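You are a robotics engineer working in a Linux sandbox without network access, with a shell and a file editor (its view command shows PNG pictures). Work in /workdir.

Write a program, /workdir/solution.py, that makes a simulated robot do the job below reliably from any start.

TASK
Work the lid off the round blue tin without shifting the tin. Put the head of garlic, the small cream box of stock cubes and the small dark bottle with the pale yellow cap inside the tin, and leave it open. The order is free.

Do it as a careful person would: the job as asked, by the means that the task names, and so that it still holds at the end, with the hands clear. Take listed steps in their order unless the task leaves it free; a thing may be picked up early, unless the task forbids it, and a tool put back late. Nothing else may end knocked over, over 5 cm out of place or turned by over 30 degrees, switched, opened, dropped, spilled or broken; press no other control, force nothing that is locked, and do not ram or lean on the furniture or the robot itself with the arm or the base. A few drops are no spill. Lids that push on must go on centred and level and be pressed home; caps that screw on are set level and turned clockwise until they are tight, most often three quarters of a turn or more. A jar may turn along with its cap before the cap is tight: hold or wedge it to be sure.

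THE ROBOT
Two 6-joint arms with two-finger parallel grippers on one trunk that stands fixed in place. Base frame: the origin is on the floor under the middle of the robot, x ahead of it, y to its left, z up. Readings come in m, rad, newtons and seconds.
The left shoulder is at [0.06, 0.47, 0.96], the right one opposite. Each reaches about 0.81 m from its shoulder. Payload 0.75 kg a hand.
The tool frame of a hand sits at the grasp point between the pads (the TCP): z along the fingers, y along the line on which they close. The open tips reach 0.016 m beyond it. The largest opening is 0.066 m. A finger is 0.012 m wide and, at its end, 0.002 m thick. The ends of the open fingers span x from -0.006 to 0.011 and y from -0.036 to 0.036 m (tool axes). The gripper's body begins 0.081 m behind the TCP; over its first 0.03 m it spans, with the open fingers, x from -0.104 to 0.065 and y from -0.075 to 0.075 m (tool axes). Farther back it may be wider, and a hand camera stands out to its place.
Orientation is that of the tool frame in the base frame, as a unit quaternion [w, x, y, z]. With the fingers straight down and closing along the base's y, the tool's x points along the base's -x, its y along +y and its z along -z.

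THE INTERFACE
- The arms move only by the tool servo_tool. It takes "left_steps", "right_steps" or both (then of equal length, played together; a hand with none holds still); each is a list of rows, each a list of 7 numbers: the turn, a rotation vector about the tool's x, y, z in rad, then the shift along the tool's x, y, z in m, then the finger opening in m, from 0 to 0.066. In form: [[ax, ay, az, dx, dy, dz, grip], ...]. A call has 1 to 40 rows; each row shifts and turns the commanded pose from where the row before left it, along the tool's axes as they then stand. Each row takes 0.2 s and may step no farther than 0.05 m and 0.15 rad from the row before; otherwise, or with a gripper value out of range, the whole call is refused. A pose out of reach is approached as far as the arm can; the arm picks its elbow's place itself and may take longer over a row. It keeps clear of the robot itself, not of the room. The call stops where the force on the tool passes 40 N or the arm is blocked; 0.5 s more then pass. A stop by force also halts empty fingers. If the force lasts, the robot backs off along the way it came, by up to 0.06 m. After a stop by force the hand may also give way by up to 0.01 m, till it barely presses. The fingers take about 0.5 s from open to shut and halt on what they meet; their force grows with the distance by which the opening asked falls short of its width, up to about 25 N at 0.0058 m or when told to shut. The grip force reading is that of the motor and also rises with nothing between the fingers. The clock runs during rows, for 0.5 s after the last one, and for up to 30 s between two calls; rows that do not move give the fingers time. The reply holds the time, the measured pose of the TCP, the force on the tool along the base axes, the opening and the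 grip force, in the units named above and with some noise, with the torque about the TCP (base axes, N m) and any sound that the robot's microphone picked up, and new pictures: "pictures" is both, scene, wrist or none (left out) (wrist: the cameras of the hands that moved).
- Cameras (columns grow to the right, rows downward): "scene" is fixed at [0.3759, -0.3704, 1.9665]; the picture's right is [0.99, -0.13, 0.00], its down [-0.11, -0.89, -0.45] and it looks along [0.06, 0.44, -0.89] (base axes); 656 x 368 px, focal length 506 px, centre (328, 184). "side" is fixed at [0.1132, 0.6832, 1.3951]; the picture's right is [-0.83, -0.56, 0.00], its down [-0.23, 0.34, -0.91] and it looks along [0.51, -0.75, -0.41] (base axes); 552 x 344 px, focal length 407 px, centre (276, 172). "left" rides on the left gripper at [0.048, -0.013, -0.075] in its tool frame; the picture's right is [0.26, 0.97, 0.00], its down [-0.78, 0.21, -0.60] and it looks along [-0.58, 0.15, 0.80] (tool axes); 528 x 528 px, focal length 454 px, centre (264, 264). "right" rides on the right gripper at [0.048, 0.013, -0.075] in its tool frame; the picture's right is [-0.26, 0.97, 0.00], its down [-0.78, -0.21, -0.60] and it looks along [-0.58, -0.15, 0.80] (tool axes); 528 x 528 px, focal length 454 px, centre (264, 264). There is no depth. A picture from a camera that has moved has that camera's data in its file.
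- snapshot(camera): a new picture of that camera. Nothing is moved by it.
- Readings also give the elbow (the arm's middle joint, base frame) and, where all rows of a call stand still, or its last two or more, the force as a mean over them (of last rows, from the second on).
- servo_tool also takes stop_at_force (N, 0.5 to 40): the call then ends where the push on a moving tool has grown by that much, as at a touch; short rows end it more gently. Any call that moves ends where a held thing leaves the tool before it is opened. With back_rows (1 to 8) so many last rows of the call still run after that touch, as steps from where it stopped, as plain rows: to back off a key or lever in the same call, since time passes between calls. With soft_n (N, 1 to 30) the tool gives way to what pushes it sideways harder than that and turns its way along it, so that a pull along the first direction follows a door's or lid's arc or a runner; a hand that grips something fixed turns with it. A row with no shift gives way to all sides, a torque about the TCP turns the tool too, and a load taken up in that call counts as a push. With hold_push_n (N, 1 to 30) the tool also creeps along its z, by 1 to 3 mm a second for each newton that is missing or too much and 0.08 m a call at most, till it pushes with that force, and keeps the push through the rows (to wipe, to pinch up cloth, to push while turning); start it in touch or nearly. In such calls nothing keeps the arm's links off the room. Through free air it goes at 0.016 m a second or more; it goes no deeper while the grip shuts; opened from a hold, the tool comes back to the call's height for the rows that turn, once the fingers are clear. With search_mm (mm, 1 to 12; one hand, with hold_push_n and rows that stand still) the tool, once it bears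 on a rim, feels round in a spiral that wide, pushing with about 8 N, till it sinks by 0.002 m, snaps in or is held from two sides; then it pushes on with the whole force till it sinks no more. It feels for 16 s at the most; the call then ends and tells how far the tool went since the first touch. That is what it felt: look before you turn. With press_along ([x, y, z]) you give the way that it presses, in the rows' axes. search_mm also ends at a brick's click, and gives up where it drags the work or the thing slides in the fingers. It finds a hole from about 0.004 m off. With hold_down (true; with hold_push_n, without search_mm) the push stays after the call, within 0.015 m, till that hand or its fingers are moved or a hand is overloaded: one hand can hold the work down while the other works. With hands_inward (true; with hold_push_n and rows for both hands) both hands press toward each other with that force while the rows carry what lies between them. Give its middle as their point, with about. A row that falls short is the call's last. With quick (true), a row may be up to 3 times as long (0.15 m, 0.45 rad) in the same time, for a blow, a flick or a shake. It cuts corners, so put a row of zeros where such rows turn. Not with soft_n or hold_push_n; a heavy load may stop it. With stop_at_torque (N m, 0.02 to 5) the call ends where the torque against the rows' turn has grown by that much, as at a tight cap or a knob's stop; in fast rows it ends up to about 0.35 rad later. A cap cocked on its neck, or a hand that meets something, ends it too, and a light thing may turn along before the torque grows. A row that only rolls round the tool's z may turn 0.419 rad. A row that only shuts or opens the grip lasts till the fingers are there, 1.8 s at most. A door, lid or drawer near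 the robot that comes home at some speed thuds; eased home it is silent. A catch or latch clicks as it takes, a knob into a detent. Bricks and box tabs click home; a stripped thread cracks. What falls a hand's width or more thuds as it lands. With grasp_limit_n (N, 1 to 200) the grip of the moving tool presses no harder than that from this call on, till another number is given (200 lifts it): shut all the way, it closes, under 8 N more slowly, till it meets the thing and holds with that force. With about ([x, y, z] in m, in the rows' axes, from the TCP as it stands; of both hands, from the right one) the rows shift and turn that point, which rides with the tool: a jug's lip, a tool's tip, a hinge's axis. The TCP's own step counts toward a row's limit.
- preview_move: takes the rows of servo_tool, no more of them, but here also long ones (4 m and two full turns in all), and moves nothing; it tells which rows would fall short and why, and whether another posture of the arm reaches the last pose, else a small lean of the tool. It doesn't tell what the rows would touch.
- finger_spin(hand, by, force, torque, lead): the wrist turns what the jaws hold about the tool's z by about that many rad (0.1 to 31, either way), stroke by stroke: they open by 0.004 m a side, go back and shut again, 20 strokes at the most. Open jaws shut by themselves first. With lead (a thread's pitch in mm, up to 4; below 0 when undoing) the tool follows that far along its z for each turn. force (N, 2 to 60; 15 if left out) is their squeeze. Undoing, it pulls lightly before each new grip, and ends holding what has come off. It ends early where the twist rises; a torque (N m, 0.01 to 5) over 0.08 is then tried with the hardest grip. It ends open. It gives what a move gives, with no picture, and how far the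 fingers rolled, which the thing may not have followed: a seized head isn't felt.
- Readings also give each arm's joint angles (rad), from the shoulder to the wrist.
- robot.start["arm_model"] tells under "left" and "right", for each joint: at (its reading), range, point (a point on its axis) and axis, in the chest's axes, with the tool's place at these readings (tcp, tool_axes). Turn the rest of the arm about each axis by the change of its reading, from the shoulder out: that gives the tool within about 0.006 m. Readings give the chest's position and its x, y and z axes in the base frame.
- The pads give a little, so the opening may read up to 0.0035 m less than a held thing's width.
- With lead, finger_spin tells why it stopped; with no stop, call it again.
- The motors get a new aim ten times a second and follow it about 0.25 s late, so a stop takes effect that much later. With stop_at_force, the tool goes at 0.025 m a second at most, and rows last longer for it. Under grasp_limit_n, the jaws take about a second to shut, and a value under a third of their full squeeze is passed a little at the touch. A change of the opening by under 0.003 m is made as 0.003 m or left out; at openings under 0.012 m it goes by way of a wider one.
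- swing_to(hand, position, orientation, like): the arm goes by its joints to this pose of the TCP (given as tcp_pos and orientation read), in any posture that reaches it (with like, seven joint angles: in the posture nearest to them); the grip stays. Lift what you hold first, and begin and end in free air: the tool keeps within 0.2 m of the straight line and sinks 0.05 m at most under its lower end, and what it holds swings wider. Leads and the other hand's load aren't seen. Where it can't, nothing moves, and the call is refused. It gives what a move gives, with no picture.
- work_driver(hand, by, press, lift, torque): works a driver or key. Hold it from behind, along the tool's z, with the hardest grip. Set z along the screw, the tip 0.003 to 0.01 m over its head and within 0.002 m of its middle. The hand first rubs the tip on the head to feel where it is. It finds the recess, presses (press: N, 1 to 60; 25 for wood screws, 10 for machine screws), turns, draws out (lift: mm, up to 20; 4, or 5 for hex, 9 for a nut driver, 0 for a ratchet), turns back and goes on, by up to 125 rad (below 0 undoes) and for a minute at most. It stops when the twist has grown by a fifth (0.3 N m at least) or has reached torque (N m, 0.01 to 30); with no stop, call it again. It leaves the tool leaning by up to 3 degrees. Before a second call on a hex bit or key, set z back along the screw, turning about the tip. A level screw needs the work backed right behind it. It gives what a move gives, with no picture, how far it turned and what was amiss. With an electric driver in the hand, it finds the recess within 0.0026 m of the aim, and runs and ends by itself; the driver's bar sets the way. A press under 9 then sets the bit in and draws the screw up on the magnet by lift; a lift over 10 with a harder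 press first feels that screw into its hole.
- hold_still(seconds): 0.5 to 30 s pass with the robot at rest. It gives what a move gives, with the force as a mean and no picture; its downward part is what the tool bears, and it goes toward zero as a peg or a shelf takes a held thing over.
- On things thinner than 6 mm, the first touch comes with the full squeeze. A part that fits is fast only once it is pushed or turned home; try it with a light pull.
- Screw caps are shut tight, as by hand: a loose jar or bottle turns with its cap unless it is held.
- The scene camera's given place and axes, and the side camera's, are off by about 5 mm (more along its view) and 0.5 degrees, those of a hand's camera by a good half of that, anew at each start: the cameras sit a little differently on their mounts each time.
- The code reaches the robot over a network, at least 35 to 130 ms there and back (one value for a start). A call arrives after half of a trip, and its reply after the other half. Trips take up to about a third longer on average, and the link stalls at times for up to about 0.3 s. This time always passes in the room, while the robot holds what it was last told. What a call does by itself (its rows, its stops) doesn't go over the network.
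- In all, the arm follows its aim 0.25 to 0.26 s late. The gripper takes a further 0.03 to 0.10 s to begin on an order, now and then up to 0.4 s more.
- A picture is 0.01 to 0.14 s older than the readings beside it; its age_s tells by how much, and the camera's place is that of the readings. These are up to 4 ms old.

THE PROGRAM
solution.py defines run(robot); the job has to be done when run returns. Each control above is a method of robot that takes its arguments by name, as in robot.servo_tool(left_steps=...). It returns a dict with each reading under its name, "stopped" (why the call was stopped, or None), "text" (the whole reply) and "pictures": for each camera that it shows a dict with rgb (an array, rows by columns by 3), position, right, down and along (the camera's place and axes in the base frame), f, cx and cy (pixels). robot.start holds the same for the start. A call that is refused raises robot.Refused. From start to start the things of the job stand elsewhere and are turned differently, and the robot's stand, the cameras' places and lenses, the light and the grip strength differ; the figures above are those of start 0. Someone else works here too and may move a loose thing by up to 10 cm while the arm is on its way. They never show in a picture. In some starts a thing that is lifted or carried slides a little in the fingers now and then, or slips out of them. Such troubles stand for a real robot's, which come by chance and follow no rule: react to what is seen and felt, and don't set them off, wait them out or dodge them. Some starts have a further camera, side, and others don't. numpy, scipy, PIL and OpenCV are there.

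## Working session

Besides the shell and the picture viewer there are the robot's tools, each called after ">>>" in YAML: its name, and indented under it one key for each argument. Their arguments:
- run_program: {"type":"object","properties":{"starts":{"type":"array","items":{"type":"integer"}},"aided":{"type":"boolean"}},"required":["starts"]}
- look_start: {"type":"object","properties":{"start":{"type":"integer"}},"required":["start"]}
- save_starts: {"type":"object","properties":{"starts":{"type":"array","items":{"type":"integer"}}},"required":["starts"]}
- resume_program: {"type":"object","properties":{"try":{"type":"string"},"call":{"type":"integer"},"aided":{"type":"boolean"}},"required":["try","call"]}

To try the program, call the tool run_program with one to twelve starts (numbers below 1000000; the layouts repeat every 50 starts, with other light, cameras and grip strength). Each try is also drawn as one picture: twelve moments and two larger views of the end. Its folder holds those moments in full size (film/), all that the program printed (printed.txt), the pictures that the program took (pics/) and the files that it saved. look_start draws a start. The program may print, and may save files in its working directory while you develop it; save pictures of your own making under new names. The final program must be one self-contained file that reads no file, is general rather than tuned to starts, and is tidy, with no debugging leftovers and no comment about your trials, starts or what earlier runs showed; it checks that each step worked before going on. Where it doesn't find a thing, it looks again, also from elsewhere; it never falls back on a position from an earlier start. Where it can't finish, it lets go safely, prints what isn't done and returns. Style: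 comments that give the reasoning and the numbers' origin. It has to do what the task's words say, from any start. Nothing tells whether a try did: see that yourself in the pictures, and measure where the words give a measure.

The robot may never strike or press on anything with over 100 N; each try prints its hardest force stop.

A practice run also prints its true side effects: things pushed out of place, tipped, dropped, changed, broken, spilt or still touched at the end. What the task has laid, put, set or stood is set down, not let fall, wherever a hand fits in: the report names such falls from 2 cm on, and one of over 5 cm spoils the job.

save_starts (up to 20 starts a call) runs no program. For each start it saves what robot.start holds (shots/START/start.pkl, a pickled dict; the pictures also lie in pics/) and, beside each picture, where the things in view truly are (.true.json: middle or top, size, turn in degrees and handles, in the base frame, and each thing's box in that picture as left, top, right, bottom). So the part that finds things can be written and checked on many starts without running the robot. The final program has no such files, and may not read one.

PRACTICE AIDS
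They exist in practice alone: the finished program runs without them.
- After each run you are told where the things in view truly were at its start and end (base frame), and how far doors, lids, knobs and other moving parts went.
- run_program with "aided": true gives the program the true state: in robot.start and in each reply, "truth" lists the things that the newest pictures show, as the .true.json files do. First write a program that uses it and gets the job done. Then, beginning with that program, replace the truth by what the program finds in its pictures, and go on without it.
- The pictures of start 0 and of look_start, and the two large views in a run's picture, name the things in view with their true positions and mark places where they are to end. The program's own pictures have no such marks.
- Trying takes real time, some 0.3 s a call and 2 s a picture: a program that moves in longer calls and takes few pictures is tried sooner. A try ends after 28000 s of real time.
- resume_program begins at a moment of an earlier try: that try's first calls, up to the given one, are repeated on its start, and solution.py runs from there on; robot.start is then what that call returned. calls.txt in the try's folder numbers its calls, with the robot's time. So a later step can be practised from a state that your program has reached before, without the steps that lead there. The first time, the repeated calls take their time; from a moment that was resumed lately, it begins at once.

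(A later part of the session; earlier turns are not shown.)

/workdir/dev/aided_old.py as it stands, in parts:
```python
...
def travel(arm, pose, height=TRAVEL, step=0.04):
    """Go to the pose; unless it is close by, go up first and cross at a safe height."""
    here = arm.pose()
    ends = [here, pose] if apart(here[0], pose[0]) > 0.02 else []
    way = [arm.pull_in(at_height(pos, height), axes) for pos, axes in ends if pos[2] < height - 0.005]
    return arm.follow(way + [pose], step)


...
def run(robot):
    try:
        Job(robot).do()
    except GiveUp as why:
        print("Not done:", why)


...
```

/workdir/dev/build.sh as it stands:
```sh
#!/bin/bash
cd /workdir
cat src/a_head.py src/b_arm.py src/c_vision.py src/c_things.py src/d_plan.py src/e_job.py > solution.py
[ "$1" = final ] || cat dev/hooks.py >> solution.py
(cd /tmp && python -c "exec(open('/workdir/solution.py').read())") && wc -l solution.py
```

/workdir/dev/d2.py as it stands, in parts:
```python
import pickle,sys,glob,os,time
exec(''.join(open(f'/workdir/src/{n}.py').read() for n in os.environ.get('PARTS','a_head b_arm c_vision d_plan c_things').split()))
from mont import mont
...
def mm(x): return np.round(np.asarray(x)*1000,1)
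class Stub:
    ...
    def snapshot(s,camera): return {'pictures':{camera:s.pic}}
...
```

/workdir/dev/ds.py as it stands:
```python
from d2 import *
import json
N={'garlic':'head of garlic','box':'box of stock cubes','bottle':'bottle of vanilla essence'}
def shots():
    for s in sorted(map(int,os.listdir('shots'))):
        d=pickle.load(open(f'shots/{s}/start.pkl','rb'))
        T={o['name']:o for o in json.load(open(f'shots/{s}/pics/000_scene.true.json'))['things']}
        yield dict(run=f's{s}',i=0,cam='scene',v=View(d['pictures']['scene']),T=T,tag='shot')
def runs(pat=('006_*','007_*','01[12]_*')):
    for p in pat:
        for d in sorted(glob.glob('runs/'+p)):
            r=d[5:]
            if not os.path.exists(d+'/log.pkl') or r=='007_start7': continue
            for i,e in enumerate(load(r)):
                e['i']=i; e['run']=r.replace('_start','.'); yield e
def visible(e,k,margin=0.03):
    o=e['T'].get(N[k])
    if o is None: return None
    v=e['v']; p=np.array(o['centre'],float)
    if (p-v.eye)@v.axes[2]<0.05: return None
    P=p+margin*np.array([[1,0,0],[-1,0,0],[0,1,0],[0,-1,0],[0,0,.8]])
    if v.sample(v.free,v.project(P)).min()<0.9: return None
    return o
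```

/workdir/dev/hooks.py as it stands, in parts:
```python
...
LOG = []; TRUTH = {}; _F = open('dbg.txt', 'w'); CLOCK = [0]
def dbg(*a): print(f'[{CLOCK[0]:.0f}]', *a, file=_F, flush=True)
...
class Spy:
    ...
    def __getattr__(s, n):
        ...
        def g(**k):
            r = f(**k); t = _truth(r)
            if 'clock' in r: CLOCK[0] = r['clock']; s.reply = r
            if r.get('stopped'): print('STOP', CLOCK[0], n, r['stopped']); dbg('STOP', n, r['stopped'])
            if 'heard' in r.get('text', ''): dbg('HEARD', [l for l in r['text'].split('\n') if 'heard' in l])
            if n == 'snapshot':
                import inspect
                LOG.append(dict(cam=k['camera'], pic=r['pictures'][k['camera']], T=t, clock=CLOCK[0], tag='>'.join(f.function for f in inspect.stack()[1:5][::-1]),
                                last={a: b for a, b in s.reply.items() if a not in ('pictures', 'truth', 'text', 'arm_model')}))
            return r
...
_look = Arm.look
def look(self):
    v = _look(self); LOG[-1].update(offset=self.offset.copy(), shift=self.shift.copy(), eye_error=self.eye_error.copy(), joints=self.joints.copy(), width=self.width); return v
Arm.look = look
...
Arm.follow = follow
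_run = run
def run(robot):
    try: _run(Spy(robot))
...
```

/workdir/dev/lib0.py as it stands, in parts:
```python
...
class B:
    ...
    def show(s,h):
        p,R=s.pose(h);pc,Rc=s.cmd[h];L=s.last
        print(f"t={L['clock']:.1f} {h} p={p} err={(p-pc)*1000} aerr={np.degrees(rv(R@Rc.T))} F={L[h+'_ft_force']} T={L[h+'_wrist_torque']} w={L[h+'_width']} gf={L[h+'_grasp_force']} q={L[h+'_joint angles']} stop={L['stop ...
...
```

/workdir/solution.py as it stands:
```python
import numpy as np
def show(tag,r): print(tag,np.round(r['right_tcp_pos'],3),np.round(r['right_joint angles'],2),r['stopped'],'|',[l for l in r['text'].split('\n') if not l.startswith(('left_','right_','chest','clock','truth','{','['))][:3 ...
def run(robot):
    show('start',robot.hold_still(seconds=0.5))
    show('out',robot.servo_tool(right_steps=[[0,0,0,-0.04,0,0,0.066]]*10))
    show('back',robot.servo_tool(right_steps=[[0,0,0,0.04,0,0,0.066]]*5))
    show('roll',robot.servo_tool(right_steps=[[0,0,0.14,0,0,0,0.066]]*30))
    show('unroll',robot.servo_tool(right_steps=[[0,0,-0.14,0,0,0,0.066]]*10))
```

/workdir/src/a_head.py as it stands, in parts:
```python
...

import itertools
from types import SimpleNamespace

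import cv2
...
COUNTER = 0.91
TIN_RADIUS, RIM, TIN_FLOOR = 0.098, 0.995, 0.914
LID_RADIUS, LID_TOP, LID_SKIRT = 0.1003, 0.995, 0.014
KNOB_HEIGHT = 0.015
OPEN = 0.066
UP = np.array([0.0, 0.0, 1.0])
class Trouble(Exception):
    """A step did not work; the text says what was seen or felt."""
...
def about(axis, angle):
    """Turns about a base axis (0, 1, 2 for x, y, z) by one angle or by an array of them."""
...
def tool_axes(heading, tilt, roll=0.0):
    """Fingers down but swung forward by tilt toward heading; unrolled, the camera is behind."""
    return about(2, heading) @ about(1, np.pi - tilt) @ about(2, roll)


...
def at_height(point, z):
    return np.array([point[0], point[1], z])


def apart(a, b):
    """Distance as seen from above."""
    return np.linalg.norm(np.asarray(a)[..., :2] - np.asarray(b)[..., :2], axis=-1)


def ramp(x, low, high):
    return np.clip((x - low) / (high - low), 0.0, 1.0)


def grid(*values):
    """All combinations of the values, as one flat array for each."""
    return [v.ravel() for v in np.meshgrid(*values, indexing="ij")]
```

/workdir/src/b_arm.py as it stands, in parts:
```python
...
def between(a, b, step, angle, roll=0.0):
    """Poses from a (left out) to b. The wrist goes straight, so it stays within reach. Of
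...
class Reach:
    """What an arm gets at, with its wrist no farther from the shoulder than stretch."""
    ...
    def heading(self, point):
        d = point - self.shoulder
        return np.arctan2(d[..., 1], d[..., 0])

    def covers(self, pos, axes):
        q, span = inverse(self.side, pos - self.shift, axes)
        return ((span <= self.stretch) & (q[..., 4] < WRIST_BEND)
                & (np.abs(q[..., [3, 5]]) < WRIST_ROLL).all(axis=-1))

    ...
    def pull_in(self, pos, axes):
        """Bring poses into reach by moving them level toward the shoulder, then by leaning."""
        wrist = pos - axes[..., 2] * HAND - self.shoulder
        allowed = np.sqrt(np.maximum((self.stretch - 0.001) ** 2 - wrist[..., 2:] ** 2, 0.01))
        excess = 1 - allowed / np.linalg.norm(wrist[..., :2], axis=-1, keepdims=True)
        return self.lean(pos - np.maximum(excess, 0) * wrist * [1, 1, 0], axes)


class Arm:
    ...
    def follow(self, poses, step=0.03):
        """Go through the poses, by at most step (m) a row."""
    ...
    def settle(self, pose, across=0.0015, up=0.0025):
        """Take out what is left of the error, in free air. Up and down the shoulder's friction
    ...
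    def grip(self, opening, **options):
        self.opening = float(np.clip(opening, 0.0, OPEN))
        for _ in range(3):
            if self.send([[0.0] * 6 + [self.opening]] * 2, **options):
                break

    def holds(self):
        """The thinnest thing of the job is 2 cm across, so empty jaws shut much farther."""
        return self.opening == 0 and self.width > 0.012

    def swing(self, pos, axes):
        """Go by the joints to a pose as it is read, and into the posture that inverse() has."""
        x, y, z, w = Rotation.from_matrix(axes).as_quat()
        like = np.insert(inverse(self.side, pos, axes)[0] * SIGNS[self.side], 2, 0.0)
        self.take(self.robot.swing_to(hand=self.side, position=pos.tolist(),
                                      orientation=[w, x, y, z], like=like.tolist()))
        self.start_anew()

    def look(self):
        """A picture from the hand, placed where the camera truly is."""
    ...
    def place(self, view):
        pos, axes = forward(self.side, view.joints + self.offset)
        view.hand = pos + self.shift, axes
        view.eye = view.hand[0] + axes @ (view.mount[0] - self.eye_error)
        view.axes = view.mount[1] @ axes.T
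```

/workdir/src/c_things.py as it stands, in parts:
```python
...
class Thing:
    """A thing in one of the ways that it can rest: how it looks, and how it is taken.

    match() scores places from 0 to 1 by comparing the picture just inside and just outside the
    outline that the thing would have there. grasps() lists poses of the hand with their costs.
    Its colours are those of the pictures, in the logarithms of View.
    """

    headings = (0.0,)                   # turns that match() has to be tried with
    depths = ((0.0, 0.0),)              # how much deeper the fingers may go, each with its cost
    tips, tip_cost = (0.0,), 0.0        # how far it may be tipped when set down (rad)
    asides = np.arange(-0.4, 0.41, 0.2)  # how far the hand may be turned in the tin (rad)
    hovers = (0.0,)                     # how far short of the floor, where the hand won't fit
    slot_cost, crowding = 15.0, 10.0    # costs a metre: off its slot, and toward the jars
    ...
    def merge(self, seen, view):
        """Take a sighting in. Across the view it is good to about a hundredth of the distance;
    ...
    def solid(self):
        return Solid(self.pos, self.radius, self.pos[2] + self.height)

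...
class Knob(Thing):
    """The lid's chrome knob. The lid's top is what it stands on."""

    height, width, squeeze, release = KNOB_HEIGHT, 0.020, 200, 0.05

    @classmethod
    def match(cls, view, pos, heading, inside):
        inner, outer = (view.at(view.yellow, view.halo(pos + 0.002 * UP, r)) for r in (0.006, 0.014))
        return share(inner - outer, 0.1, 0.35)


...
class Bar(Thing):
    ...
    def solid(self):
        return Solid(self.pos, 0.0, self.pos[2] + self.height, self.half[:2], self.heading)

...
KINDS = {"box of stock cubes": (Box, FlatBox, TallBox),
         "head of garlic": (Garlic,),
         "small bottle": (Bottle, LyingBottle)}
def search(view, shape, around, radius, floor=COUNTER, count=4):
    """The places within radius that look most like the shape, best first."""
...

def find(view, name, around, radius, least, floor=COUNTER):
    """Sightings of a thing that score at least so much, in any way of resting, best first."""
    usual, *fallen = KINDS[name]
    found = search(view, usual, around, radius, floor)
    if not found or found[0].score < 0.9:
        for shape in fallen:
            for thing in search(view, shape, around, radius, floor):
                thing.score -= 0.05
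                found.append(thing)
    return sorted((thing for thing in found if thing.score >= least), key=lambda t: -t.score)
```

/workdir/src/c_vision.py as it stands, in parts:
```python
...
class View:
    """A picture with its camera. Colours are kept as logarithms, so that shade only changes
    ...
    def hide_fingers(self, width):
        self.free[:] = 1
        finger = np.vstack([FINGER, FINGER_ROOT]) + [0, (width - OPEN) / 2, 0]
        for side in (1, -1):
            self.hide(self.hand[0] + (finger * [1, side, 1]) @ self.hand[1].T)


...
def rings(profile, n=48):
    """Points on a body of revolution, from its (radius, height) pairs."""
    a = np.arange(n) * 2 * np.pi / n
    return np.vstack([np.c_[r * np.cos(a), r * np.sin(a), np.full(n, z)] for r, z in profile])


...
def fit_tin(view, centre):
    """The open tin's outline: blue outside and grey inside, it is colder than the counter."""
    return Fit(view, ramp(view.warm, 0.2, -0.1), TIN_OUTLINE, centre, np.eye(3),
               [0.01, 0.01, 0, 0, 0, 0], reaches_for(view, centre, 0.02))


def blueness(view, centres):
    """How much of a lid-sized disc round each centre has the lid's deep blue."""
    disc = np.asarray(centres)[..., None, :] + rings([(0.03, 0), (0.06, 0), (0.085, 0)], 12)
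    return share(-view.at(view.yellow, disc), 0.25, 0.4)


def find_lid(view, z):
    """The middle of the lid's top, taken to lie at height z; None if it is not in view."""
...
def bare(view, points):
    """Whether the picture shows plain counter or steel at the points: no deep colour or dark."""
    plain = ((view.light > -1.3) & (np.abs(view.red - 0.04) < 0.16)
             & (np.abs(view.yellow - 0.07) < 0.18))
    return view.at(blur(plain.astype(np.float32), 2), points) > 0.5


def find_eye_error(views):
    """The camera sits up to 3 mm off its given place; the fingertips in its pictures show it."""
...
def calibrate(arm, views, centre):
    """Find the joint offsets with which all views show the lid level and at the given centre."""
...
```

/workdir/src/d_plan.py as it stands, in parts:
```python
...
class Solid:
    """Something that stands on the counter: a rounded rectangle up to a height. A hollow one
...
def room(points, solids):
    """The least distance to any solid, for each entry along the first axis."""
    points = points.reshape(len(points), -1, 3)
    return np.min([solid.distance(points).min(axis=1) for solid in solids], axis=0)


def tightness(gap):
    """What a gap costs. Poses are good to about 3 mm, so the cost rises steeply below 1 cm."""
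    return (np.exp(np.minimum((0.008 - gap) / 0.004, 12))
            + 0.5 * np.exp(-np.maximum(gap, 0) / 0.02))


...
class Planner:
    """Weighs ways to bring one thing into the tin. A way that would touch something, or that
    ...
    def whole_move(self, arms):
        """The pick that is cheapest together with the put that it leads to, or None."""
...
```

```bash
cd /workdir; cat > src/e_job.py <<'EOF'
# ---------------------------------------------------------------------------------- the moves

# Heights of the TCP that clear the tin and the things, and also the tallest jar (1.16).
TRAVEL, OVERVIEW = 1.09, 1.19


def viewpoint(arm, point, distance, tilt=0.1, aside=0.0, lowest=1.06):
    """A pose from which the hand's camera sees the point in the part of its picture that the
    fingers leave free, with the least tilt from the given one on that is in reach."""
    reach, side = Reach(arm), np.sign(SHOULDER[arm.side][1])
    axes = tool_axes(reach.heading(point) + aside, np.arange(tilt, 0.9, 0.03))
    eye, ray = axes @ [0.048, -0.013 * side, -0.075], axes @ [-0.41, 0.105 * side, 0.906]
    distance = np.maximum(distance, (point[2] - eye[:, 2] - lowest) / ray[:, 2])
    pos = point - eye - distance[:, None] * ray
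    k = np.argmax(np.r_[reach.covers(pos, axes)[:-1], True])
    return reach.pull_in(pos[k], axes[k])


def travel(arm, pose):
    """Go to the pose; unless it is close by, go up first and cross at a safe height."""
    here, reach = arm.pose(), Reach(arm, STRETCHES[1][0])
    ends = [here, pose] if apart(here[0], pose[0]) > 0.02 else []
    way = [reach.pull_in(at_height(pos, TRAVEL), axes) for pos, axes in ends if pos[2] < TRAVEL]
    arm.follow(way + [pose], 0.04)


def look_at(arm, point, distance, **options):
    travel(arm, viewpoint(arm, point, distance, **options))
    return arm.look()


def parking(arm):
    """Short of the counter and out to the side, where the scene camera looks past the arm."""
    pos = np.array([0.27, 0.52 * np.sign(SHOULDER[arm.side][1]), 1.17])
    return pos, tool_axes(Reach(arm).heading(pos), 0.15)


def park(arm):
    if apart(arm.pose()[0], parking(arm)[0]) > 0.04:
        travel(arm, parking(arm))
    if arm.opening != OPEN:
        arm.grip(OPEN)


def retreat(arm, way):
    """Back up along a way that was followed down."""
    height = arm.pose()[0][2]
    arm.follow([pose for pose in way[::-1] if pose[0][2] > height + 0.005], 0.015)


def set_down(arm, way, beyond=0.003):
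    """Follow a way down till the load touches, and say how far above the way's end that was.

    Forces drown in the joints' friction, but the arm is soft: at the touch the hand simply
    stays behind its command. So the last 4 cm go in steps of 4 mm. Friction alone can swallow
    a step, so the earlier the hand stalls, the more steps it takes to believe it.
    """
    end, axes = way[-1]
    high = [pose for pose in way if pose[0][2] > end[2] + 0.035]
    for pose in high:
        arm.follow([pose], 0.015)
        if arm.pose()[0][2] > pose[0][2] + 0.014:
            return arm.pose()[0][2] - end[2]
    height, stalls = arm.settle(high[-1])[2] + high[-1][0][2] - end[2], 0
    low = way[len(high) - 1:] + [(end - beyond * UP, axes)]
    for pose in (pose for a, b in zip(low, low[1:]) for pose in between(a, b, 0.0042, 1.0)):
        if pose[0][2] - end[2] < height - 0.002:
            arm.follow([pose])
            before, height = height, arm.pose()[0][2] - end[2]
            stalls = stalls + 1 if before - height < 0.0018 else 0
            if stalls > (height > 0.003) + int(height > 0.012):
                break
    return height


def let_go(arm, opening, way):
    """Take the push off first, or the hand would sink as the fingers open."""
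    arm.follow([arm.pose()])
    arm.grip(opening)
    retreat(arm, way)


def straight_down(arm, pose):
    reach = Reach(arm, STRETCHES[-1][0])
    return [reach.pull_in(pose[0] + rise * UP, pose[1]) for rise in (0.07, 0.04, 0.02)] + [pose]


# ------------------------------------------------------------------------------------ the job

class Job:
    def __init__(self, robot):
        self.robot = robot
        self.left, self.right = self.arms = Arm(robot, "left"), Arm(robot, "right")
        self.tin = None         # the middle of its rim, once the arms are calibrated on it
        self.lid = None         # the middle of its top, once it lies on the counter
        self.loose = False      # whether the lid has come free of the tin
        self.guesses = {}       # for each thing outside the tin, where the scene camera sees it
        self.inside = {}        # the things in the tin
        self.refuted = []       # guesses that a hand's camera did not bear out
        self.missed = []        # places where the closest look did not show the thing
        self.shunned = []       # places in the tin where the way down was blocked

    def missing(self):
        return [name for name in KINDS if name not in self.inside]

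    def scene(self):
        return View(self.robot.snapshot(camera="scene")["pictures"]["scene"])

    def overlook(self):
        """A scene picture with the arms out of the way."""
        for arm in self.arms:
            park(arm)
        return self.scene()

    def sweep(self):
        """Pictures of the counter from high up, for what the scene camera does not show."""
        for arm, places in ((self.left, (0.38, 0.18, 0.0)), (self.right, (-0.3, -0.1))):
            for y in places:
                point = np.array([0.52, y, COUNTER])
                yield look_at(arm, point, 0.42, lowest=OVERVIEW)
            park(arm)

    def guess(self, view):
        for name in self.missing():
            found = find(view, name, self.tin, 0.5, least=0.4)
            self.guesses[name] = self.likeliest(found)

    def likeliest(self, found):
        def doubt(thing):
            return 0.3 * sum(apart(thing.pos, place) < 0.025 for place in self.refuted)
        beside = [thing for thing in found if apart(thing.pos, self.tin) > TIN_RADIUS + 0.008]
        return sorted(beside, key=lambda thing: doubt(thing) - thing.score)

    def solids(self, but=None):
        """What stands about, leaving out the sightings of the thing that is to be moved."""
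        things = [found[0] for found in self.guesses.values() if found and found[0].score > 0.55]
        solids = [thing.solid() for thing in things + list(self.inside.values())
                  if but is None or apart(thing.pos, but.pos) > 0.035]
        if self.lid is not None:
            solids.append(Solid(self.lid, LID_RADIUS, self.lid[2] + 0.02))
        return solids

    # ---- finding the tin

    def locate_lid(self, z):
        centre = find_lid(self.overlook(), z)
        if centre is None:
            found = (find_lid(view, z) for view in self.sweep())
            centre = next((centre for centre in found if centre is not None), None)
        if centre is None:
            raise Trouble("the blue lid is nowhere to be seen")
        return centre

    def get_ready(self):
        """Find the tin, and calibrate both arms on its lid from three sides."""
        centre = self.locate_lid(LID_TOP)
        for arm in self.arms[::-1]:
            views = [look_at(arm, centre, distance, tilt=tilt, aside=aside, lowest=TRAVEL)
                     for distance, tilt, aside in ((0.26, 0.3, 0.45), (0.26, 0.3, -0.45), (0.27, 0, 0))]
            arm.eye_error = find_eye_error(views)
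            for view in views:
                arm.place(view)
                view.hide_fingers(arm.width)
            if not calibrate(arm, views, centre):
                raise Trouble(f"the {arm.side} hand's pictures of the lid do not agree")
            park(arm)
        if apart(self.locate_lid(LID_TOP), centre) > 0.015:
            raise Trouble("the tin was moved while the arms were calibrated on it")
        self.tin = centre

    # ---- the lid

    def spot_for_lid(self):
        """A bare place left of the tin, no nearer to the counter's edge and far from things."""
        scene = self.overlook()
        self.guess(scene)
        close = look_at(self.left, at_height(self.tin + [0.02, 0.45, 0], COUNTER), 0.42)
        dx, dy = grid(np.arange(-0.02, 0.061, 0.02), np.arange(0.24, 0.541, 0.02))
        spots = at_height(self.tin, COUNTER) + np.c_[dx, dy, 0 * dx]
        disc = spots[:, None] + rings([(r, 0.0) for r in (0.03, 0.06, 0.09, 0.115)], 24)
        clear = (bare(scene, disc) | bare(close, disc)).mean(axis=1)
        gap = room(spots, self.solids() + [Solid(self.tin, TIN_RADIUS, RIM)]) - LID_RADIUS
        cost = 20 * (1 - clear) + tightness(gap - 0.02) + 5 * ramp(gap, 0.12, 0.0) + dy - dx
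        return spots[np.argmin(cost)]

    def take_knob(self, lid):
        """Shut the left hand on the knob, with the fingers as upright as the reach allows."""
        arm, reach = self.left, Reach(self.left)
        knob = Knob(lid + KNOB_HEIGHT * UP)
        axes = tool_axes(reach.heading(lid), np.arange(0.2, 1.01, 0.02))
        fine = reach.covers(knob.pos - axes @ Knob.hold + 0.035 * UP, axes)
        axes = axes[np.argmax(np.r_[fine[:-1], True])]
        above = knob.pos - axes @ (Knob.hold + [-0.005, 0, 0.04]) + 0.01 * UP, axes
        travel(arm, above)
        arm.settle(above)
        view = arm.look()
        seen = search(view, Knob, knob.pos, 0.03, floor=lid[2], count=1)
        if not seen or seen[0].score < 0.5:
            raise Trouble("the knob is not where the lid was seen")
        knob.merge(seen[0], view)
        pose = knob.pos - axes @ Knob.hold, axes
        arm.follow([pose], 0.01)
        arm.settle(pose, across=0.001)
        arm.grip(0.0, grasp_limit_n=Knob.squeeze)
        if abs(arm.width - Knob.width) > 0.006:
            let_go(arm, OPEN, [above])
            raise Trouble("the fingers did not shut on the knob")
        return arm.pose()

    def work_loose(self, pose):
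        """Pull slowly and straight up, so that the tin stays put; the lid pops as it leaves its
        seat. If it does not, go back down and rock it a little before the next pull."""
        arm = self.left
        for rock in (0.0, 0.04, 0.07):
            arm.heard = ""
            for angle in (rock, -rock, 0.0) if rock else ():
                arm.follow([(pose[0] + 0.004 * UP, pose[1] @ about(0, angle))])
            arm.follow([(pose[0] + 0.03 * UP, pose[1])], 0.003)
            self.loose |= "pop" in arm.heard
            if self.loose:
                return
            arm.follow([pose], 0.003)
        raise Trouble("the lid does not come off")

    def open_tin(self):
        arm, spot = self.left, self.spot_for_lid()
        lid = self.locate_lid(LID_TOP) if self.loose else self.tin
        grasp = pos, axes = self.take_knob(lid)
        reach = Reach(arm, STRETCHES[1][0])
        turned = about(2, reach.heading(spot) - reach.heading(lid))
        end = spot + LID_SKIRT * UP + turned @ (pos - lid), turned @ axes
        way = straight_down(arm, grasp)
        try:
            self.work_loose(grasp)
            # The lid's skirt passes 3.5 cm over the bottle, the tallest of the things.
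            top = reach.pull_in(pos + 0.075 * UP, axes)
            arm.follow([top], 0.02)
            if not arm.holds():
                raise Trouble("the knob slipped out of the fingers")
            way = straight_down(arm, end)
            arm.follow([(at_height(end[0], top[0][2]), end[1])])
        finally:
            if arm.holds():
                set_down(arm, way[1 if way[-1] is grasp else 0:])
                let_go(arm, Knob.release, way)
        self.lid = spot + LID_SKIRT * UP

    # ---- the things

    def check_tin(self, view):
        """Make sure that the tin is open, and follow it if it has been moved."""
        if blueness(view, self.tin) > 0.6:
            self.lid = None
            raise Trouble("the lid still covers the tin")
        fit = fit_tin(view, self.tin)
        if fit.quality > 0.6 and apart(fit.pos, self.tin) > 0.008:
            self.tin = fit.pos

    def confirm(self, arm, name, thing):
        """Look from the hand till two pictures from different sides show the thing in one place.

        The first is taken from above the jars, since the scene camera can mistake their caps
        for things. Someone may have moved the thing, so a clear sighting 12 cm off also counts.
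        """
        reach, agreed = Reach(arm), 0
        for _ in range(4):
            if agreed == 0:
                away = np.sign(reach.heading(self.tin) - reach.heading(thing.pos))
                view = look_at(arm, thing.pos, 0.36, aside=0.45 * away, lowest=OVERVIEW)
            else:
                view = look_at(arm, thing.pos, 0.27)
            found = [seen for seen in find(view, name, thing.pos, 0.12, least=0.5)
                     if seen.score > 0.75 or apart(seen.pos, thing.pos) < 0.025]
            found = [seen for seen in found if apart(seen.pos, self.tin) > TIN_RADIUS]
            if not found:
                return None
            if agreed == 0 or type(found[0]) is not type(thing) or apart(found[0].pos, thing.pos) > 0.02:
                thing, agreed = found[0], int(agreed == 0)
            else:
                agreed += 1
            thing.merge(found[0], view)
            if agreed == 2:
                return thing
        return None

    def planner(self, thing):
        return Planner(thing, self.tin, self.solids(but=thing), self.shunned)

    def locate(self, name, guesses):
        """The first of the guesses that proves right, with the plan for picking it up."""
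        for guess in guesses[:3]:
            rough = self.planner(guess).whole_move(self.arms)
            arm = rough.arm if rough else min(self.arms, key=lambda a: apart(guess.pos, SHOULDER[a.side]))
            park(self.left if arm is self.right else self.right)
            thing = self.confirm(arm, name, guess)
            if thing is None:
                self.refuted.append(guess.pos)
                continue
            pick = self.planner(thing).whole_move([arm]) or self.planner(thing).whole_move(self.arms)
            if pick is None:
                raise Trouble(f"there is no safe way to bring the {name} from where it is")
            if pick.arm is not arm:
                park(arm)
            return thing, pick
        return None

    def look_inside(self, arm, name, around, radius, least):
        """Note where the thing lies in the tin, if the hand's camera shows it there."""
        view = look_at(arm, at_height(self.tin, 0.96), 0.30, lowest=TRAVEL)
        for seen in find(view, name, around, radius, least, floor=TIN_FLOOR):
            others = [thing for other, thing in self.inside.items() if other != name]
            if all(apart(seen.pos, thing.pos) > 0.03 for thing in others):
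                self.inside[name] = seen
                return True
        return False

    def pick_up(self, name, thing, pick):
        arm = pick.arm
        travel(arm, pick.poses[0])
        arm.settle(pick.poses[0])
        view, planned = arm.look(), thing.pos.copy()
        seen = search(view, type(thing), planned, 0.02, count=1)
        if (seen and seen[0].score > 0.45 and apart(seen[0].pos, planned) < 0.015
                and abs(np.sin(seen[0].heading - thing.heading)) < 0.2):
            thing.merge(seen[0], view)
        elif all(apart(planned, place) > 0.012 for place in self.missed):
            # If it is found here again, it had not been moved but is hard to see from close by.
            self.missed.append(planned)
            raise Trouble(f"the {name} is no longer where it was seen")
        pick.poses, pick.lift = ([(pos + thing.pos - planned, axes) for pos, axes in poses]
                                 for poses in (pick.poses, pick.lift))
        arm.grip(pick.opening)
        try:
            arm.follow(pick.poses[1:], 0.015)
            if arm.settle(pick.poses[-1])[2] > 0.007:
                raise Trouble(f"the fingers do not get down to the {name}")
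            arm.grip(0.0, grasp_limit_n=thing.squeeze)
            if abs(arm.width - thing.width) > 0.007:
                raise Trouble(f"the fingers shut to {arm.width * 1000:.0f} mm, not on the {name}")
        except Trouble:
            let_go(arm, pick.opening, pick.poses)
            raise
        return arm.pose()

    def put_in(self, name, thing, pick, grasp):
        """Carry the thing over and set it down in the tin; where that fails, put it back."""
        arm, way = pick.arm, []
        try:
            put = self.planner(thing).put(arm, grasp, limit=2 * HOPELESS)
            if put is None:
                raise Trouble(f"there is no room for the {name} in the tin")
            arm.follow(pick.lift, 0.02)
            arm.follow(put.poses[:1])
            if not arm.holds():
                raise Trouble(f"the {name} slipped out of the fingers")
            arm.settle(put.poses[0])
            way = put.poses
            # What has slid in the fingers touches up to 3 cm early; higher up it is in the way.
            if set_down(arm, way, 0.0 if put.hover else 0.003) > 0.03:
                self.shunned.append(put.end.pos)
                raise Trouble(f"the way down into the tin is blocked for the {name}")
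        except Trouble:
            if not arm.holds():
                arm.grip(thing.release)
            retreat(arm, way)
            if arm.holds():
                way = pick.lift[:0:-1] + [grasp]
                set_down(arm, way)
                let_go(arm, pick.opening, way)
            raise
        let_go(arm, thing.release, way)
        return put.end

    def bring(self, name):
        view = self.overlook()
        self.check_tin(view)
        self.guess(view)
        found = self.locate(name, self.guesses[name])
        if found is None:
            park(self.right)
            if self.look_inside(self.left, name, self.tin, 0.08, least=0.6):
                del self.guesses[name]
                return
            seen = [thing for view in self.sweep() for thing in find(view, name, self.tin, 0.5, 0.6)]
            found = self.locate(name, self.likeliest(seen))
        if found is None:
            raise Trouble(f"the {name} is nowhere to be seen")
        thing, pick = found
        end = self.put_in(name, thing, pick, self.pick_up(name, thing, pick))
        del self.guesses[name]
        self.inside[name] = end
        pick.arm.grip(OPEN)
        if not self.look_inside(pick.arm, name, end.pos, 0.03, least=0.4):
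            print(f"The {name} was set down in the tin, but the picture does not show it clearly.")

    # ---- the whole

    def next_step(self, failures):
        """What is to be done next; a thing that keeps failing lets the others go first."""
        if self.tin is None:
            return "finding the tin", self.get_ready
        if self.lid is None:
            return "opening the tin", self.open_tin
        if not self.missing():
            return None, None
        name = min(self.missing(), key=lambda name: failures[f"putting in the {name}"] // 3)
        return f"putting in the {name}", lambda: self.bring(name)

    def do(self):
        for arm in self.arms:
            try:
                arm.swing(*parking(arm))
            except self.robot.Refused:
                travel(arm, parking(arm))
        failures = Counter()
        while True:
            what, step = self.next_step(failures)
            if step is None or failures[what] >= 6:
                break
            try:
                step()
            except (Trouble, self.robot.Refused) as trouble:
                failures[what] += 1
                print(f"Trouble {what}: {trouble}.")
        self.overlook()
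        undone = ["the tin is not open"] * (self.lid is None)
        undone += [f"the {name} is not in the tin" for name in self.missing()]
        print("Not done: " + ", ".join(undone) + "." if undone else "Done.")


def run(robot):
    Job(robot).do()
EOF
python - <<'EOF'
p='/workdir/src/a_head.py'; s=open(p).read()
s=s.replace("import itertools\n","import itertools\nfrom collections import Counter\n",1)
open(p,'w').write(s)
p='/workdir/src/c_things.py'; s=open(p).read()
s=s.replace("    height, width, squeeze, release = KNOB_HEIGHT, 0.020, 200, 0.05\n",
"    height, width, squeeze, release = KNOB_HEIGHT, 0.020, 200, 0.05\n    hold = np.array([0.002, 0.0, 0.007])    # its place between the pads, in tool axes\n")
open(p,'w').write(s)
EOF
sed -i "s/'a_head b_arm c_vision d_plan c_things'/'a_head b_arm c_vision c_things d_plan'/" dev/d2.py
cat > dev/t22.py <<'EOF'
from ds import *
R={};E=[];t0=time.time()
for e in shots():
    v=e['v']; T=e['T']; tin=np.array((T.get('biscuit tin') or T['lid'])['centre']); tin[2]=RIM
    c=find_lid(v,LID_TOP); E.append(mm(c-tin) if c is not None else [np.nan]*3)
    if c is None or apart(c,tin)>.025: print(e['run'],'lid',c,tin,blueness(v,tin))
    if int(e['run'][1:])>=20: continue
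    for k,name in zip(('box','garlic','bottle'),KINDS):
        o=T.get(N[k])
        if o is None: continue
        F=find(v,name,tin,0.5,0.4); i=[j for j,f in enumerate(F) if apart(f.pos,o['centre'])<0.03 and type(f) is KINDS[name][0]]
        if not i or i[0]>0: print(e['run'],k,[(type(f).__name__,round(f.score,2),round(float(apart(f.pos,o['centre'])),3)) for f in F[:4]])
print(np.nanpercentile(E,[0,10,50,90,100],axis=0).T,time.time()-t0)
EOF
cd /workdir; PYTHONPATH=dev python dev/t22.py
```

```text
Traceback (most recent call last):
  File "/workdir/dev/t22.py", line 1, in <module>
    from ds import *
  File "/workdir/dev/ds.py", line 1, in <module>
    from d2 import *
  File "/workdir/dev/d2.py", line 2, in <module>
    exec(''.join(open(f'/workdir/src/{n}.py').read() for n in os.environ.get('PARTS','a_head b_arm c_vision c_things d_plan').split()))
    ~~~~^^^^^^^^^^^^^^^^^^^^^^^^^^^^^^^^^^^^^^^^^^^^^^^^^^^^^^^^^^^^^^^^^^^^^^^^^^^^^^^^^^^^^^^^^^^^^^^^^^^^^^^^^^^^^^^^^^^^^^^^^^^^^^^
  File "<string>", line 7, in <module>
ModuleNotFoundError: No module named 'cv2'
```

```bash
cd /workdir; echo $PYTHONPATH; python dev/t22.py
```

```text
s3 bottle [('LyingBottle', np.float32(0.9), 0.582), ('Bottle', np.float64(0.84), 0.005), ('LyingBottle', np.float32(0.7), 0.348), ('LyingBottle', np.float32(0.63), 0.369)]
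[[-16.7   -8.01   0.2    6.53  12.8 ]
 [-12.9   -6.91  -1.7    7.34  13.1 ]
 [  0.     0.    -0.     0.     0.  ]] 57.31174373626709
```

```bash
cd /workdir; python - <<'EOF'
p='/workdir/src/c_things.py'; s=open(p).read()
s=s.replace('''def find(view, name, around, radius, least, floor=COUNTER):
    """Sightings of a thing that score at least so much, in any way of resting, best first."""
    usual, *fallen = KINDS[name]
''','''def find(view, shapes, around, radius, least, floor=COUNTER):
    """Sightings of a thing that score at least so much, in any of its shapes, best first."""
    usual, *fallen = shapes
''')
open(p,'w').write(s)
p='/workdir/src/e_job.py'; s=open(p).read()
s=s.replace("find(view, name, ","find(view, self.shapes(name), ")
s=s.replace('''    def scene(self):''','''    def shapes(self, name):
        """A thing is also looked for on its side once something has gone wrong with it."""
        return KINDS[name] if self.failures[name] else KINDS[name][:1]

    def scene(self):''',1)
s=s.replace('''        self.shunned = []       # places in the tin where the way down was blocked
''','''        self.shunned = []       # places in the tin where the way down was blocked
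        self.failures = Counter()
''')
a=s.index("    def next_step(self")
s=s[:a]+'''    def next_step(self):
        """What is to be dealt with next; a thing that keeps failing lets the others go first."""
        if self.tin is None:
            return "tin", self.get_ready
        if self.lid is None:
            return "lid", self.open_tin
        name = min(self.missing(), key=lambda name: self.failures[name] // 3, default=None)
        return name, lambda: self.bring(name)

    def do(self):
        for arm in self.arms:
            try:
                arm.swing(*parking(arm))
            except self.robot.Refused:
                travel(arm, parking(arm))
        while True:
            name, step = self.next_step()
            if name is None or self.failures[name] >= 6:
                break
            try:
                step()
            except (Trouble, self.robot.Refused) as trouble:
                self.failures[name] += 1
                print(f"Trouble with the {name}: {trouble}.")
        self.overlook()
        undone = ["the tin is not open"] * (self.lid is None)
        undone += [f"the {name} is not in the tin" for name in self.missing()]
        print("Not done: " + ", ".join(undone) + "." if undone else "Done.")


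def run(robot):
    Job(robot).do()
'''
open(p,'w').write(s)

p='/workdir/dev/hooks.py'; s=open(p).read()
s=s.replace("if r.get('stopped'): print('STOP', CLOCK[0], n, r['stopped']); dbg('STOP', n, r['stopped'])","if r.get('stopped'): dbg('STOP', n, r['stopped'])")
s=s.replace("inspect.stack()[1:5][::-1]","inspect.stack(0)[1:7][::-1] if not f.function.startswith('_') and f.function not in ('look', '<lambda>', 'do', 'run', '<module>')")
s=s.replace("def look(self):\n    v = _look(self)","def look(self):\n    v = _look(self)").replace("_run = run\n",'''TN = dict(zip(KINDS, ('box of stock cubes', 'head of garlic', 'bottle of vanilla essence')))
SH = [np.zeros(3)]
def _tp(name):
    o = TRUTH.get(TN.get(name, name)); return np.array(o['centre'], float) + SH[0] if o else np.full(3, np.nan)
def _wrap(owner, name):
    def deco(w):
        f = getattr(owner, name) if owner else globals()[name]
        def _g(*a, **k): return w(f, *a, **k)
        setattr(owner, name, _g) if owner else globals().__setitem__(name, _g)
    return deco
@_wrap(Job, 'get_ready')
def _w(f, s):
    f(s)
    if 'lid' in TRUTH: SH[0] = (s.tin - TRUTH['lid']['centre']) * [1, 1, 0]
    dbg('READY', mm(s.tin), 'scene err', mm(SH[0]), [(round(a.miss, 2), np.degrees(a.offset).round(1), mm(a.shift)) for a in s.arms])
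@_wrap(Job, 'spot_for_lid')
def _w(f, s):
    r = f(s); dbg('SPOT', mm(r - s.tin)); return r
@_wrap(None, 'search')
def _w(f, view, shape, around, radius, *a, **k):
    r = f(view, shape, around, radius, *a, **k)
    n = [n for n in KINDS if shape in KINDS[n]]; t = _tp(n[0] if n else 'lid')
    dbg('  see', len(LOG) - 1, shape.__name__, radius, [(round(float(x.score), 2), mm(x.pos - t)[:2].tolist()) for x in r[:3]]); return r
@_wrap(None, 'fit_tin')
def _w(f, view, centre):
    r = f(view, centre); dbg('  tin', len(LOG) - 1, round(float(r.quality), 2), mm(r.pos - centre), 'blue', blueness(view, centre).round(2)); return r
@_wrap(Job, 'pick_up')
def _w(f, s, name, thing, pick):
    dbg('PICK', name, pick.arm.side, 'cost', round(pick.cost, 1), 'gap', mm(pick.gap), 'open', mm(pick.opening), 'err', mm(thing.pos - _tp(name)))
    r = f(s, name, thing, pick); dbg('GOT', name, 'err', mm(thing.pos - _tp(name)), 'w', pick.arm.width); return r
@_wrap(Job, 'put_in')
def _w(f, s, name, thing, pick, grasp):
    CUR[:] = name, s
    r = f(s, name, thing, pick, grasp); dbg('PUT', name, mm(r.pos - s.tin)); return r
CUR = []
@_wrap(None, 'set_down')
def _w(f, arm, way, *a):
    if TRUTH and len(way) == 6 and DATA: arm.look(); arm.robot.snapshot(camera='scene'); fit_tin(View(LOG[-1]['pic']), CUR[1].tin)
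    r = f(arm, way, *a); z = ''
    if TRUTH and CUR: arm.look(); z = 'foot', mm(TRUTH[TN[CUR[0]]]['foot_top_z'][0] - TIN_FLOOR), 'tilt', TRUTH[TN[CUR[0]]]['tilt']
    dbg('DOWN', mm(r), a, z, 'w', arm.width); return r
@_wrap(Job, 'look_inside')
def _w(f, s, arm, name, around, *a, **k):
    r = f(s, arm, name, around, *a, **k); dbg('INSIDE', name, r, 'true-planned', mm(_tp(name) - around), 'tilt', TRUTH.get(TN[name], {}).get('tilt')); return r
@_wrap(Arm, 'grip')
def _w(f, s, opening, **k):
    f(s, opening, **k); dbg('  grip', s.side[0], opening, s.width)
_print = print
def print(*a, **k):
    if 'file' not in k: dbg('PRINT', *a)
    _print(*a, **k)
DATA = True
_run = run
''')
open(p,'w').write(s)
EOF
sed -i 's/F=find(v,name,tin/F=find(v,KINDS[name],tin/' dev/t22.py; dev/build.sh
```

```text
1559 solution.py
```

>>> run_program:
  starts: [1,2]
  aided: true

```text
start 1: the program ran to its end; ended at 228 s after 175 calls; force stops 0; side effects: none; picture: runs/016_start1/film.png
truly, at the start (base frame, m): biscuit tin middle [0.44, 0.08, 0.952], turned -90.0 degrees; bottle of vanilla essence middle [0.662, 0.217, 0.965], turned -179.0 degrees; head of garlic middle [0.357, -0.103, 0.933], turned 124.0 degrees; box of stock cubes middle [0.425, 0.311, 0.935], turned 15.0 degrees; lid middle [0.44, 0.08, 0.998], turned -90.0 degrees; rice cooker lever middle [0.483, -0.312, 0.974], slid to -0.0 (shut 0.0, open 0.016); rice cooker lid middle [0.64, -0.29, 1.135], turned -90.0 degrees; rice cooker pot middle [0.64, -0.29, 1.033], turned -90.0 degrees; rice cooker middle [0.634, -0.291, 1.005], turned -82.0 degrees
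truly, at the end (base frame, m): biscuit tin middle [0.44, 0.08, 0.952], turned -90.0 degrees; bottle of vanilla essence middle [0.501, 0.093, 0.969], turned 172.0 degrees; head of garlic middle [0.454, 0.043, 0.937], turned 97.0 degrees; box of stock cubes middle [0.425, 0.123, 0.939], turned -68.0 degrees; lid middle [0.509, 0.554, 0.93], turned -33.0 degrees; rice cooker lever middle [0.483, -0.312, 0.974], slid to -0.0 (shut 0.0, open 0.016); rice cooker lid middle [0.64, -0.29, 1.135], turned -90.0 degrees
truly, parts that move: rice cooker lever slides from 0 (shut) to 16 (open) mm: -0 at the start, -0 to -0 on the way, -0 at the end; third counter drawer slides from 0 (shut) to 370 (open) mm: 0 at the start, 0 to 0 on the way, 0 at the end; fourth counter drawer slides from 0 (shut) to 370 (open) mm: 0 at the start, 0 to 0 on the way, 0 at the end
Done.

start 2: the program ran to its end; ended at 168 s after 119 calls; force stops 0; side effects: none; picture: runs/016_start2/film.png
truly, at the start (base frame, m): biscuit tin middle [0.44, -0.12, 0.952], turned -90.0 degrees; bottle of vanilla essence middle [0.672, 0.048, 0.965], turned -104.0 degrees; head of garlic middle [0.32, -0.269, 0.933], turned 56.0 degrees; box of stock cubes middle [0.349, 0.181, 0.935], turned -135.0 degrees; lid middle [0.44, -0.12, 0.998], turned -90.0 degrees
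truly, at the end (base frame, m): biscuit tin middle [0.44, -0.119, 0.952], turned -90.0 degrees; bottle of vanilla essence middle [0.672, 0.048, 0.965], turned -104.0 degrees; head of garlic middle [0.32, -0.269, 0.933], turned 56.0 degrees; box of stock cubes middle [0.349, 0.181, 0.935], turned -135.0 degrees; rice cooker lever middle [0.483, -0.512, 0.974], slid to -0.0 (shut 0.0, open 0.016); lid middle [0.502, 0.353, 0.93], turned -18.0 degrees; rice cooker lid middle [0.64, -0.49, 1.135], turned -90.0 degrees; rice cooker pot middle [0.64, -0.49, 1.033], turned -90.0 degrees; rice cooker middle [0.634, -0.491, 1.005], turned -82.0 degrees
truly, parts that move: rice cooker lever slides from 0 (shut) to 16 (open) mm: -0 at the start, -0 to -0 on the way, -0 at the end; third counter drawer slides from 0 (shut) to 370 (open) mm: 0 at the start, 0 to 0 on the way, 0 at the end
Trouble with the lid: the left arm stopped: stopped in row 23 (left hand): the held thing left the tool.
Trouble with the lid: the left arm stopped: out of reach.
Trouble with the lid: the fingers did not shut on the knob.
Trouble with the lid: the fingers did not shut on the knob.
Trouble with the lid: the fingers did not shut on the knob.
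Trouble with the lid: the fingers did not shut on the knob.
Not done: the tin is not open, the box of stock cubes is not in the tin, the head of garlic is not in the tin, the small bottle is not in the tin.
```

```bash
cd /workdir; cut -c1-220 runs/016_start2/dbg.txt | sed -n 8,75p
```

```text
[27]   go l [ 270.  520. 1170.] tilt 9 err [-2.3 -0.  -0.2] [-0.  -0.4  0.3] trim [0. 0. 0.] w 0.066
[27] READY [ 439.8 -116.6  995. ] scene err [-0.2  3.4 -0. ] [(np.float64(0.62), array([0.1, 0.1, 0.2, 0.8, 1.2, 0.1]), array([0.4, 1.5, 1.4])), (np.float64(0.86), array([-0.6,  0.2,  0. ,  2.9,  1.2, -1.2]), array([ 5.9
[27]   see 8 Box 0.5 [(1.0, [1.2, -0.0]), (0.7, [289.4, -623.6]), (0.69, [470.2, -520.4])]
[27]   see 8 Garlic 0.5 [(0.7, [-0.7, -1.9]), (0.52, [510.4, -90.2]), (0.51, [311.4, -206.9])]
[27]   see 8 Bottle 0.5 [(0.97, [1.6, -1.7]), (0.41, [-184.1, -554.6]), (0.29, [-61.2, -364.5])]
[32]   go l [ 304.   354.4 1201.6] tilt 6 err [-0.7 -1.8  0.1] [ 0.9 -0.4  0.6] trim [0. 0. 0.] w 0.066
[32] SPOT [ 60. 500. -85.]
[35]   go l [ 418.6  -83.7 1046.1] tilt 52 err [ 2.   0.5 -7.3] [ 1.1 -0.8  0.1] trim [0. 0. 0.] w 0.066
[36]   go l [ 418.6  -83.7 1046.1] tilt 52 err [-0.6  0.5 -3.1] [0.6 0.1 0. ] trim [ 1.9  0.4 -7.4] w 0.066
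[37]   go l [ 418.6  -83.7 1046.1] tilt 53 err [1.8 1.  1.4] [ 0.1 -0.1  0. ] trim [  1.3   0.7 -10.6] w 0.066
[37]   see 10 Knob 0.03 [(0.67, [3.1, -2.9])]
[39]   go l [ 440.5 -115.9 1015.8] tilt 52 err [3.  1.6 0.7] [ 0.4 -0.2  0.3] trim [  1.3   0.7 -10.6] w 0.066
[40]   go l [ 440.5 -115.9 1015.8] tilt 53 err [ 0.4 -0.3 -0.5] [ 0.1  0.2 -0.1] trim [ 4.3  2.3 -9.9] w 0.066
[42]   grip l 0.0 0.0187
[44] HEARD ['heard: pop']
[44]   go l [ 441.2 -115.6 1045.8] tilt 53 err [-4.1 -2.3  5.4] [-0.3 -0.  -0.4] trim [ 4.3  2.3 -9.9] w 0.0187
[46]   go l [ 436.6 -108.5 1090.8] tilt 52 err [-1.4 -1.1  2.6] [ 0.5 -0.4  0. ] trim [ 4.3  2.3 -9.9] w 0.0187
[50]   go l [ 500.   385.1 1090.8] tilt 52 err [-3.7  0.1  8.4] [-0.5  0.8  0. ] trim [ 4.3  2.3 -9.9] w 0.0187
[52]   go l [ 500.   385.1 1014.8] tilt 52 err [-3.2  2.4 10.6] [-0.4  0.9  0.1] trim [ 4.3  2.3 -9.9] w 0.0187
[53]   go l [500.  385.1 984.8] tilt 52 err [-4.2  2.3  9.6] [-0.5  1.1  0.2] trim [ 4.3  2.3 -9.9] w 0.0187
[54]   go l [500.  385.1 984.8] tilt 53 err [ 0.7 -0.5  0.9] [ 0.1 -0.3 -0.4] trim [ 0.4  4.8 -0.4] w 0.0187
[55]   go l [500.  385.1 980.8] tilt 53 err [ 0.3 -0.9 -0.2] [ 0.2 -0.  -0.4] trim [ 0.4  4.8 -0.4] w 0.0187
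[56]   go l [500.  385.1 976.8] tilt 53 err [ 1.  -1.   0.3] [ 0.2 -0.2 -0.4] trim [ 0.4  4.8 -0.4] w 0.0187
[57]   go l [500.  385.1 972.8] tilt 53 err [ 0.1 -0.8  0.4] [ 0.1 -0.3 -0.3] trim [ 0.4  4.8 -0.4] w 0.0187
[58]   go l [500.  385.1 968.8] tilt 53 err [ 0.4 -0.8  0.1] [ 0.1 -0.2 -0.3] trim [ 0.4  4.8 -0.4] w 0.0187
[59]   go l [500.  385.1 964.8] tilt 53 err [-0.6 -0.4 -0.6] [ 0.2 -0.  -0.2] trim [ 0.4  4.8 -0.4] w 0.0187
[60]   go l [500.  385.1 960.8] tilt 53 err [ 0.3 -1.3 -0.1] [ 0.2 -0.2 -0.3] trim [ 0.4  4.8 -0.4] w 0.0187
[61]   go l [500.  385.1 956.8] tilt 51 err [-5.2  0.7 -5.7] [ 0.5  1.8 -0.1] trim [ 0.4  4.8 -0.4] w 0.0187
[62]   go l [500.  385.1 948.8] tilt 51 err [-4.7 -0.3 -1.6] [ 0.2  1.5 -0. ] trim [ 0.4  4.8 -0.4] w 0.0187
[67] STOP servo_tool stopped in row 23 (left hand): the held thing left the tool; the commanded pose is now the measured one
[67] PRINT Trouble with the lid: the left arm stopped: stopped in row 23 (left hand): the held thing left the tool.
[68] PRINT Trouble with the lid: the left arm stopped: out of reach.
[75]   go l [ 270.  520. 1170.] tilt 9 err [-3.3  1.6  2.6] [-0.6 -0.8  0.1] trim [0. 0. 0.] w 0.0
[76]   grip l 0.066 0.0658
[76]   see 11 Box 0.5 [(1.0, [1.3, -0.0]), (0.71, [470.1, -520.7]), (0.7, [289.4, -623.6])]
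[76]   see 11 Garlic 0.5 [(0.71, [-0.6, -2.2]), (0.56, [512.6, -95.4]), (0.52, [311.5, -207.0])]
[76]   see 11 Bottle 0.5 [(0.97, [1.6, -1.8]), (0.4, [-184.3, -554.6]), (0.28, [-62.6, -364.9])]
[80]   go l [ 304.   354.4 1201.6] tilt 6 err [-2.7 -0.1  3.8] [ 0.4 -0.8  0.2] trim [0. 0. 0.] w 0.0658
[80] SPOT [ 60. 240. -85.]
[82]   go l [ 270.  520. 1170.] tilt 9 err [-2.6 -0.   3. ] [-0.6 -0.9  0.2] trim [0. 0. 0.] w 0.0658
[84]   go l [ 362.8  379.6 1201.6] tilt 6 err [-1.9 -0.7  3.7] [ 0.  -0.7 -0.1] trim [0. 0. 0.] w 0.0658
[86]   go l [ 448.2  365.7 1065.5] tilt 13 err [-0.3 -0.   7.3] [-0.3 -1.2 -0.2] trim [0. 0. 0.] w 0.0658
[87]   go l [ 448.2  365.7 1065.5] tilt 11 err [ 0.7  1.4 -4.2] [0.1 0.7 0.5] trim [-0.4 -0.   7.4] w 0.0658
[88]   go l [ 448.2  365.7 1065.5] tilt 12 err [-0.4 -1.3  0.4] [-0.1 -0.2 -0.2] trim [0.2 1.4 3.2] w 0.0658
[88]   see 15 Knob 0.03 [(0.61, [-44.8, 6.9])]
[90]   go l [ 457.5  363.1 1017.3] tilt 12 err [ 0.8 -1.5  1.8] [-0.1 -0.3 -0.3] trim [0.2 1.4 3.2] w 0.0658
[91]   go l [ 457.5  363.1 1017.3] tilt 12 err [-0.  -0.5 -0.4] [-0.1 -0.  -0.1] trim [ 1.  -0.2  5. ] w 0.0658
[92]   grip l 0.0 0.0
[93]   go l [ 458.   364.3 1016. ] tilt 11 err [-0.4  0.1 -1.5] [-0.   0.1  0.2] trim [ 1.  -0.2  5. ] w 0.0
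[95]   grip l 0.066 0.0656
[97]   go l [ 448.2  365.7 1065.5] tilt 11 err [-2.   1.   0.2] [ 0.3 -0.1  0.4] trim [ 1.  -0.2  5. ] w 0.0656
[97] PRINT Trouble with the lid: the fingers did not shut on the knob.
[99]   go l [ 270.  520. 1170.] tilt 9 err [-3.1  0.8 -2.7] [-0.3 -0.5 -0.1] trim [ 1.  -0.2  5. ] w 0.0656
[99]   see 16 Box 0.5 [(1.0, [1.3, -0.0]), (0.72, [470.1, -520.6]), (0.7, [289.4, -623.7])]
[99]   see 16 Garlic 0.5 [(0.71, [-0.6, -2.0]), (0.55, [513.2, -96.1]), (0.52, [-65.8, 228.2])]
[99]   see 16 Bottle 0.5 [(0.98, [1.8, -1.7]), (0.4, [-184.3, -554.6]), (0.28, [-62.4, -365.2])]
[103]   go l [ 304.   354.4 1201.6] tilt 6 err [-3.7 -0.9 -3.2] [ 0.6 -0.2  0.2] trim [ 1.  -0.2  5. ] w 0.0656
[103] SPOT [ 60. 240. -85.]
[105]   go l [ 270.  520. 1170.] tilt 9 err [-4.  -0.3 -3.2] [-0.4 -0.3  0.1] trim [ 1.  -0.2  5. ] w 0.0656
[107]   go l [ 362.8  379.6 1201.6] tilt 6 err [-5.1 -1.5  1.1] [0.4 0.1 0.1] trim [ 1.  -0.2  5. ] w 0.0656
[109]   go l [ 443.2  361.7 1065.5] tilt 12 err [-3.9 -0.   3.5] [ 0.2 -0.7  0. ] trim [ 1.  -0.2  5. ] w 0.0656
[110]   go l [ 443.2  361.7 1065.5] tilt 11 err [ 2.1  0.1 -3.5] [-0.   0.2  0.2] trim [-2.9 -0.2  8.5] w 0.0656
[111]   go l [ 443.2  361.7 1065.5] tilt 11 err [0.  0.7 0.3] [ 0.   0.2 -0.1] trim [-0.8 -0.1  5. ] w 0.0656
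[111]   see 20 Knob 0.03 [(0.51, [-46.3, 5.5])]
[113]   go l [ 456.1  361.7 1017.3] tilt 11 err [ 0.2 -0.   0. ] [ 0.1  0.2 -0.2] trim [-0.8 -0.1  5. ] w 0.0656
[114]   grip l 0.0 0.0
[115]   go l [ 457.1  361.5 1016. ] tilt 11 err [ 0.8  0.2 -2.5] [0.  0.1 0.1] trim [-0.8 -0.1  5. ] w 0.0
[117]   grip l 0.066 0.0656
```

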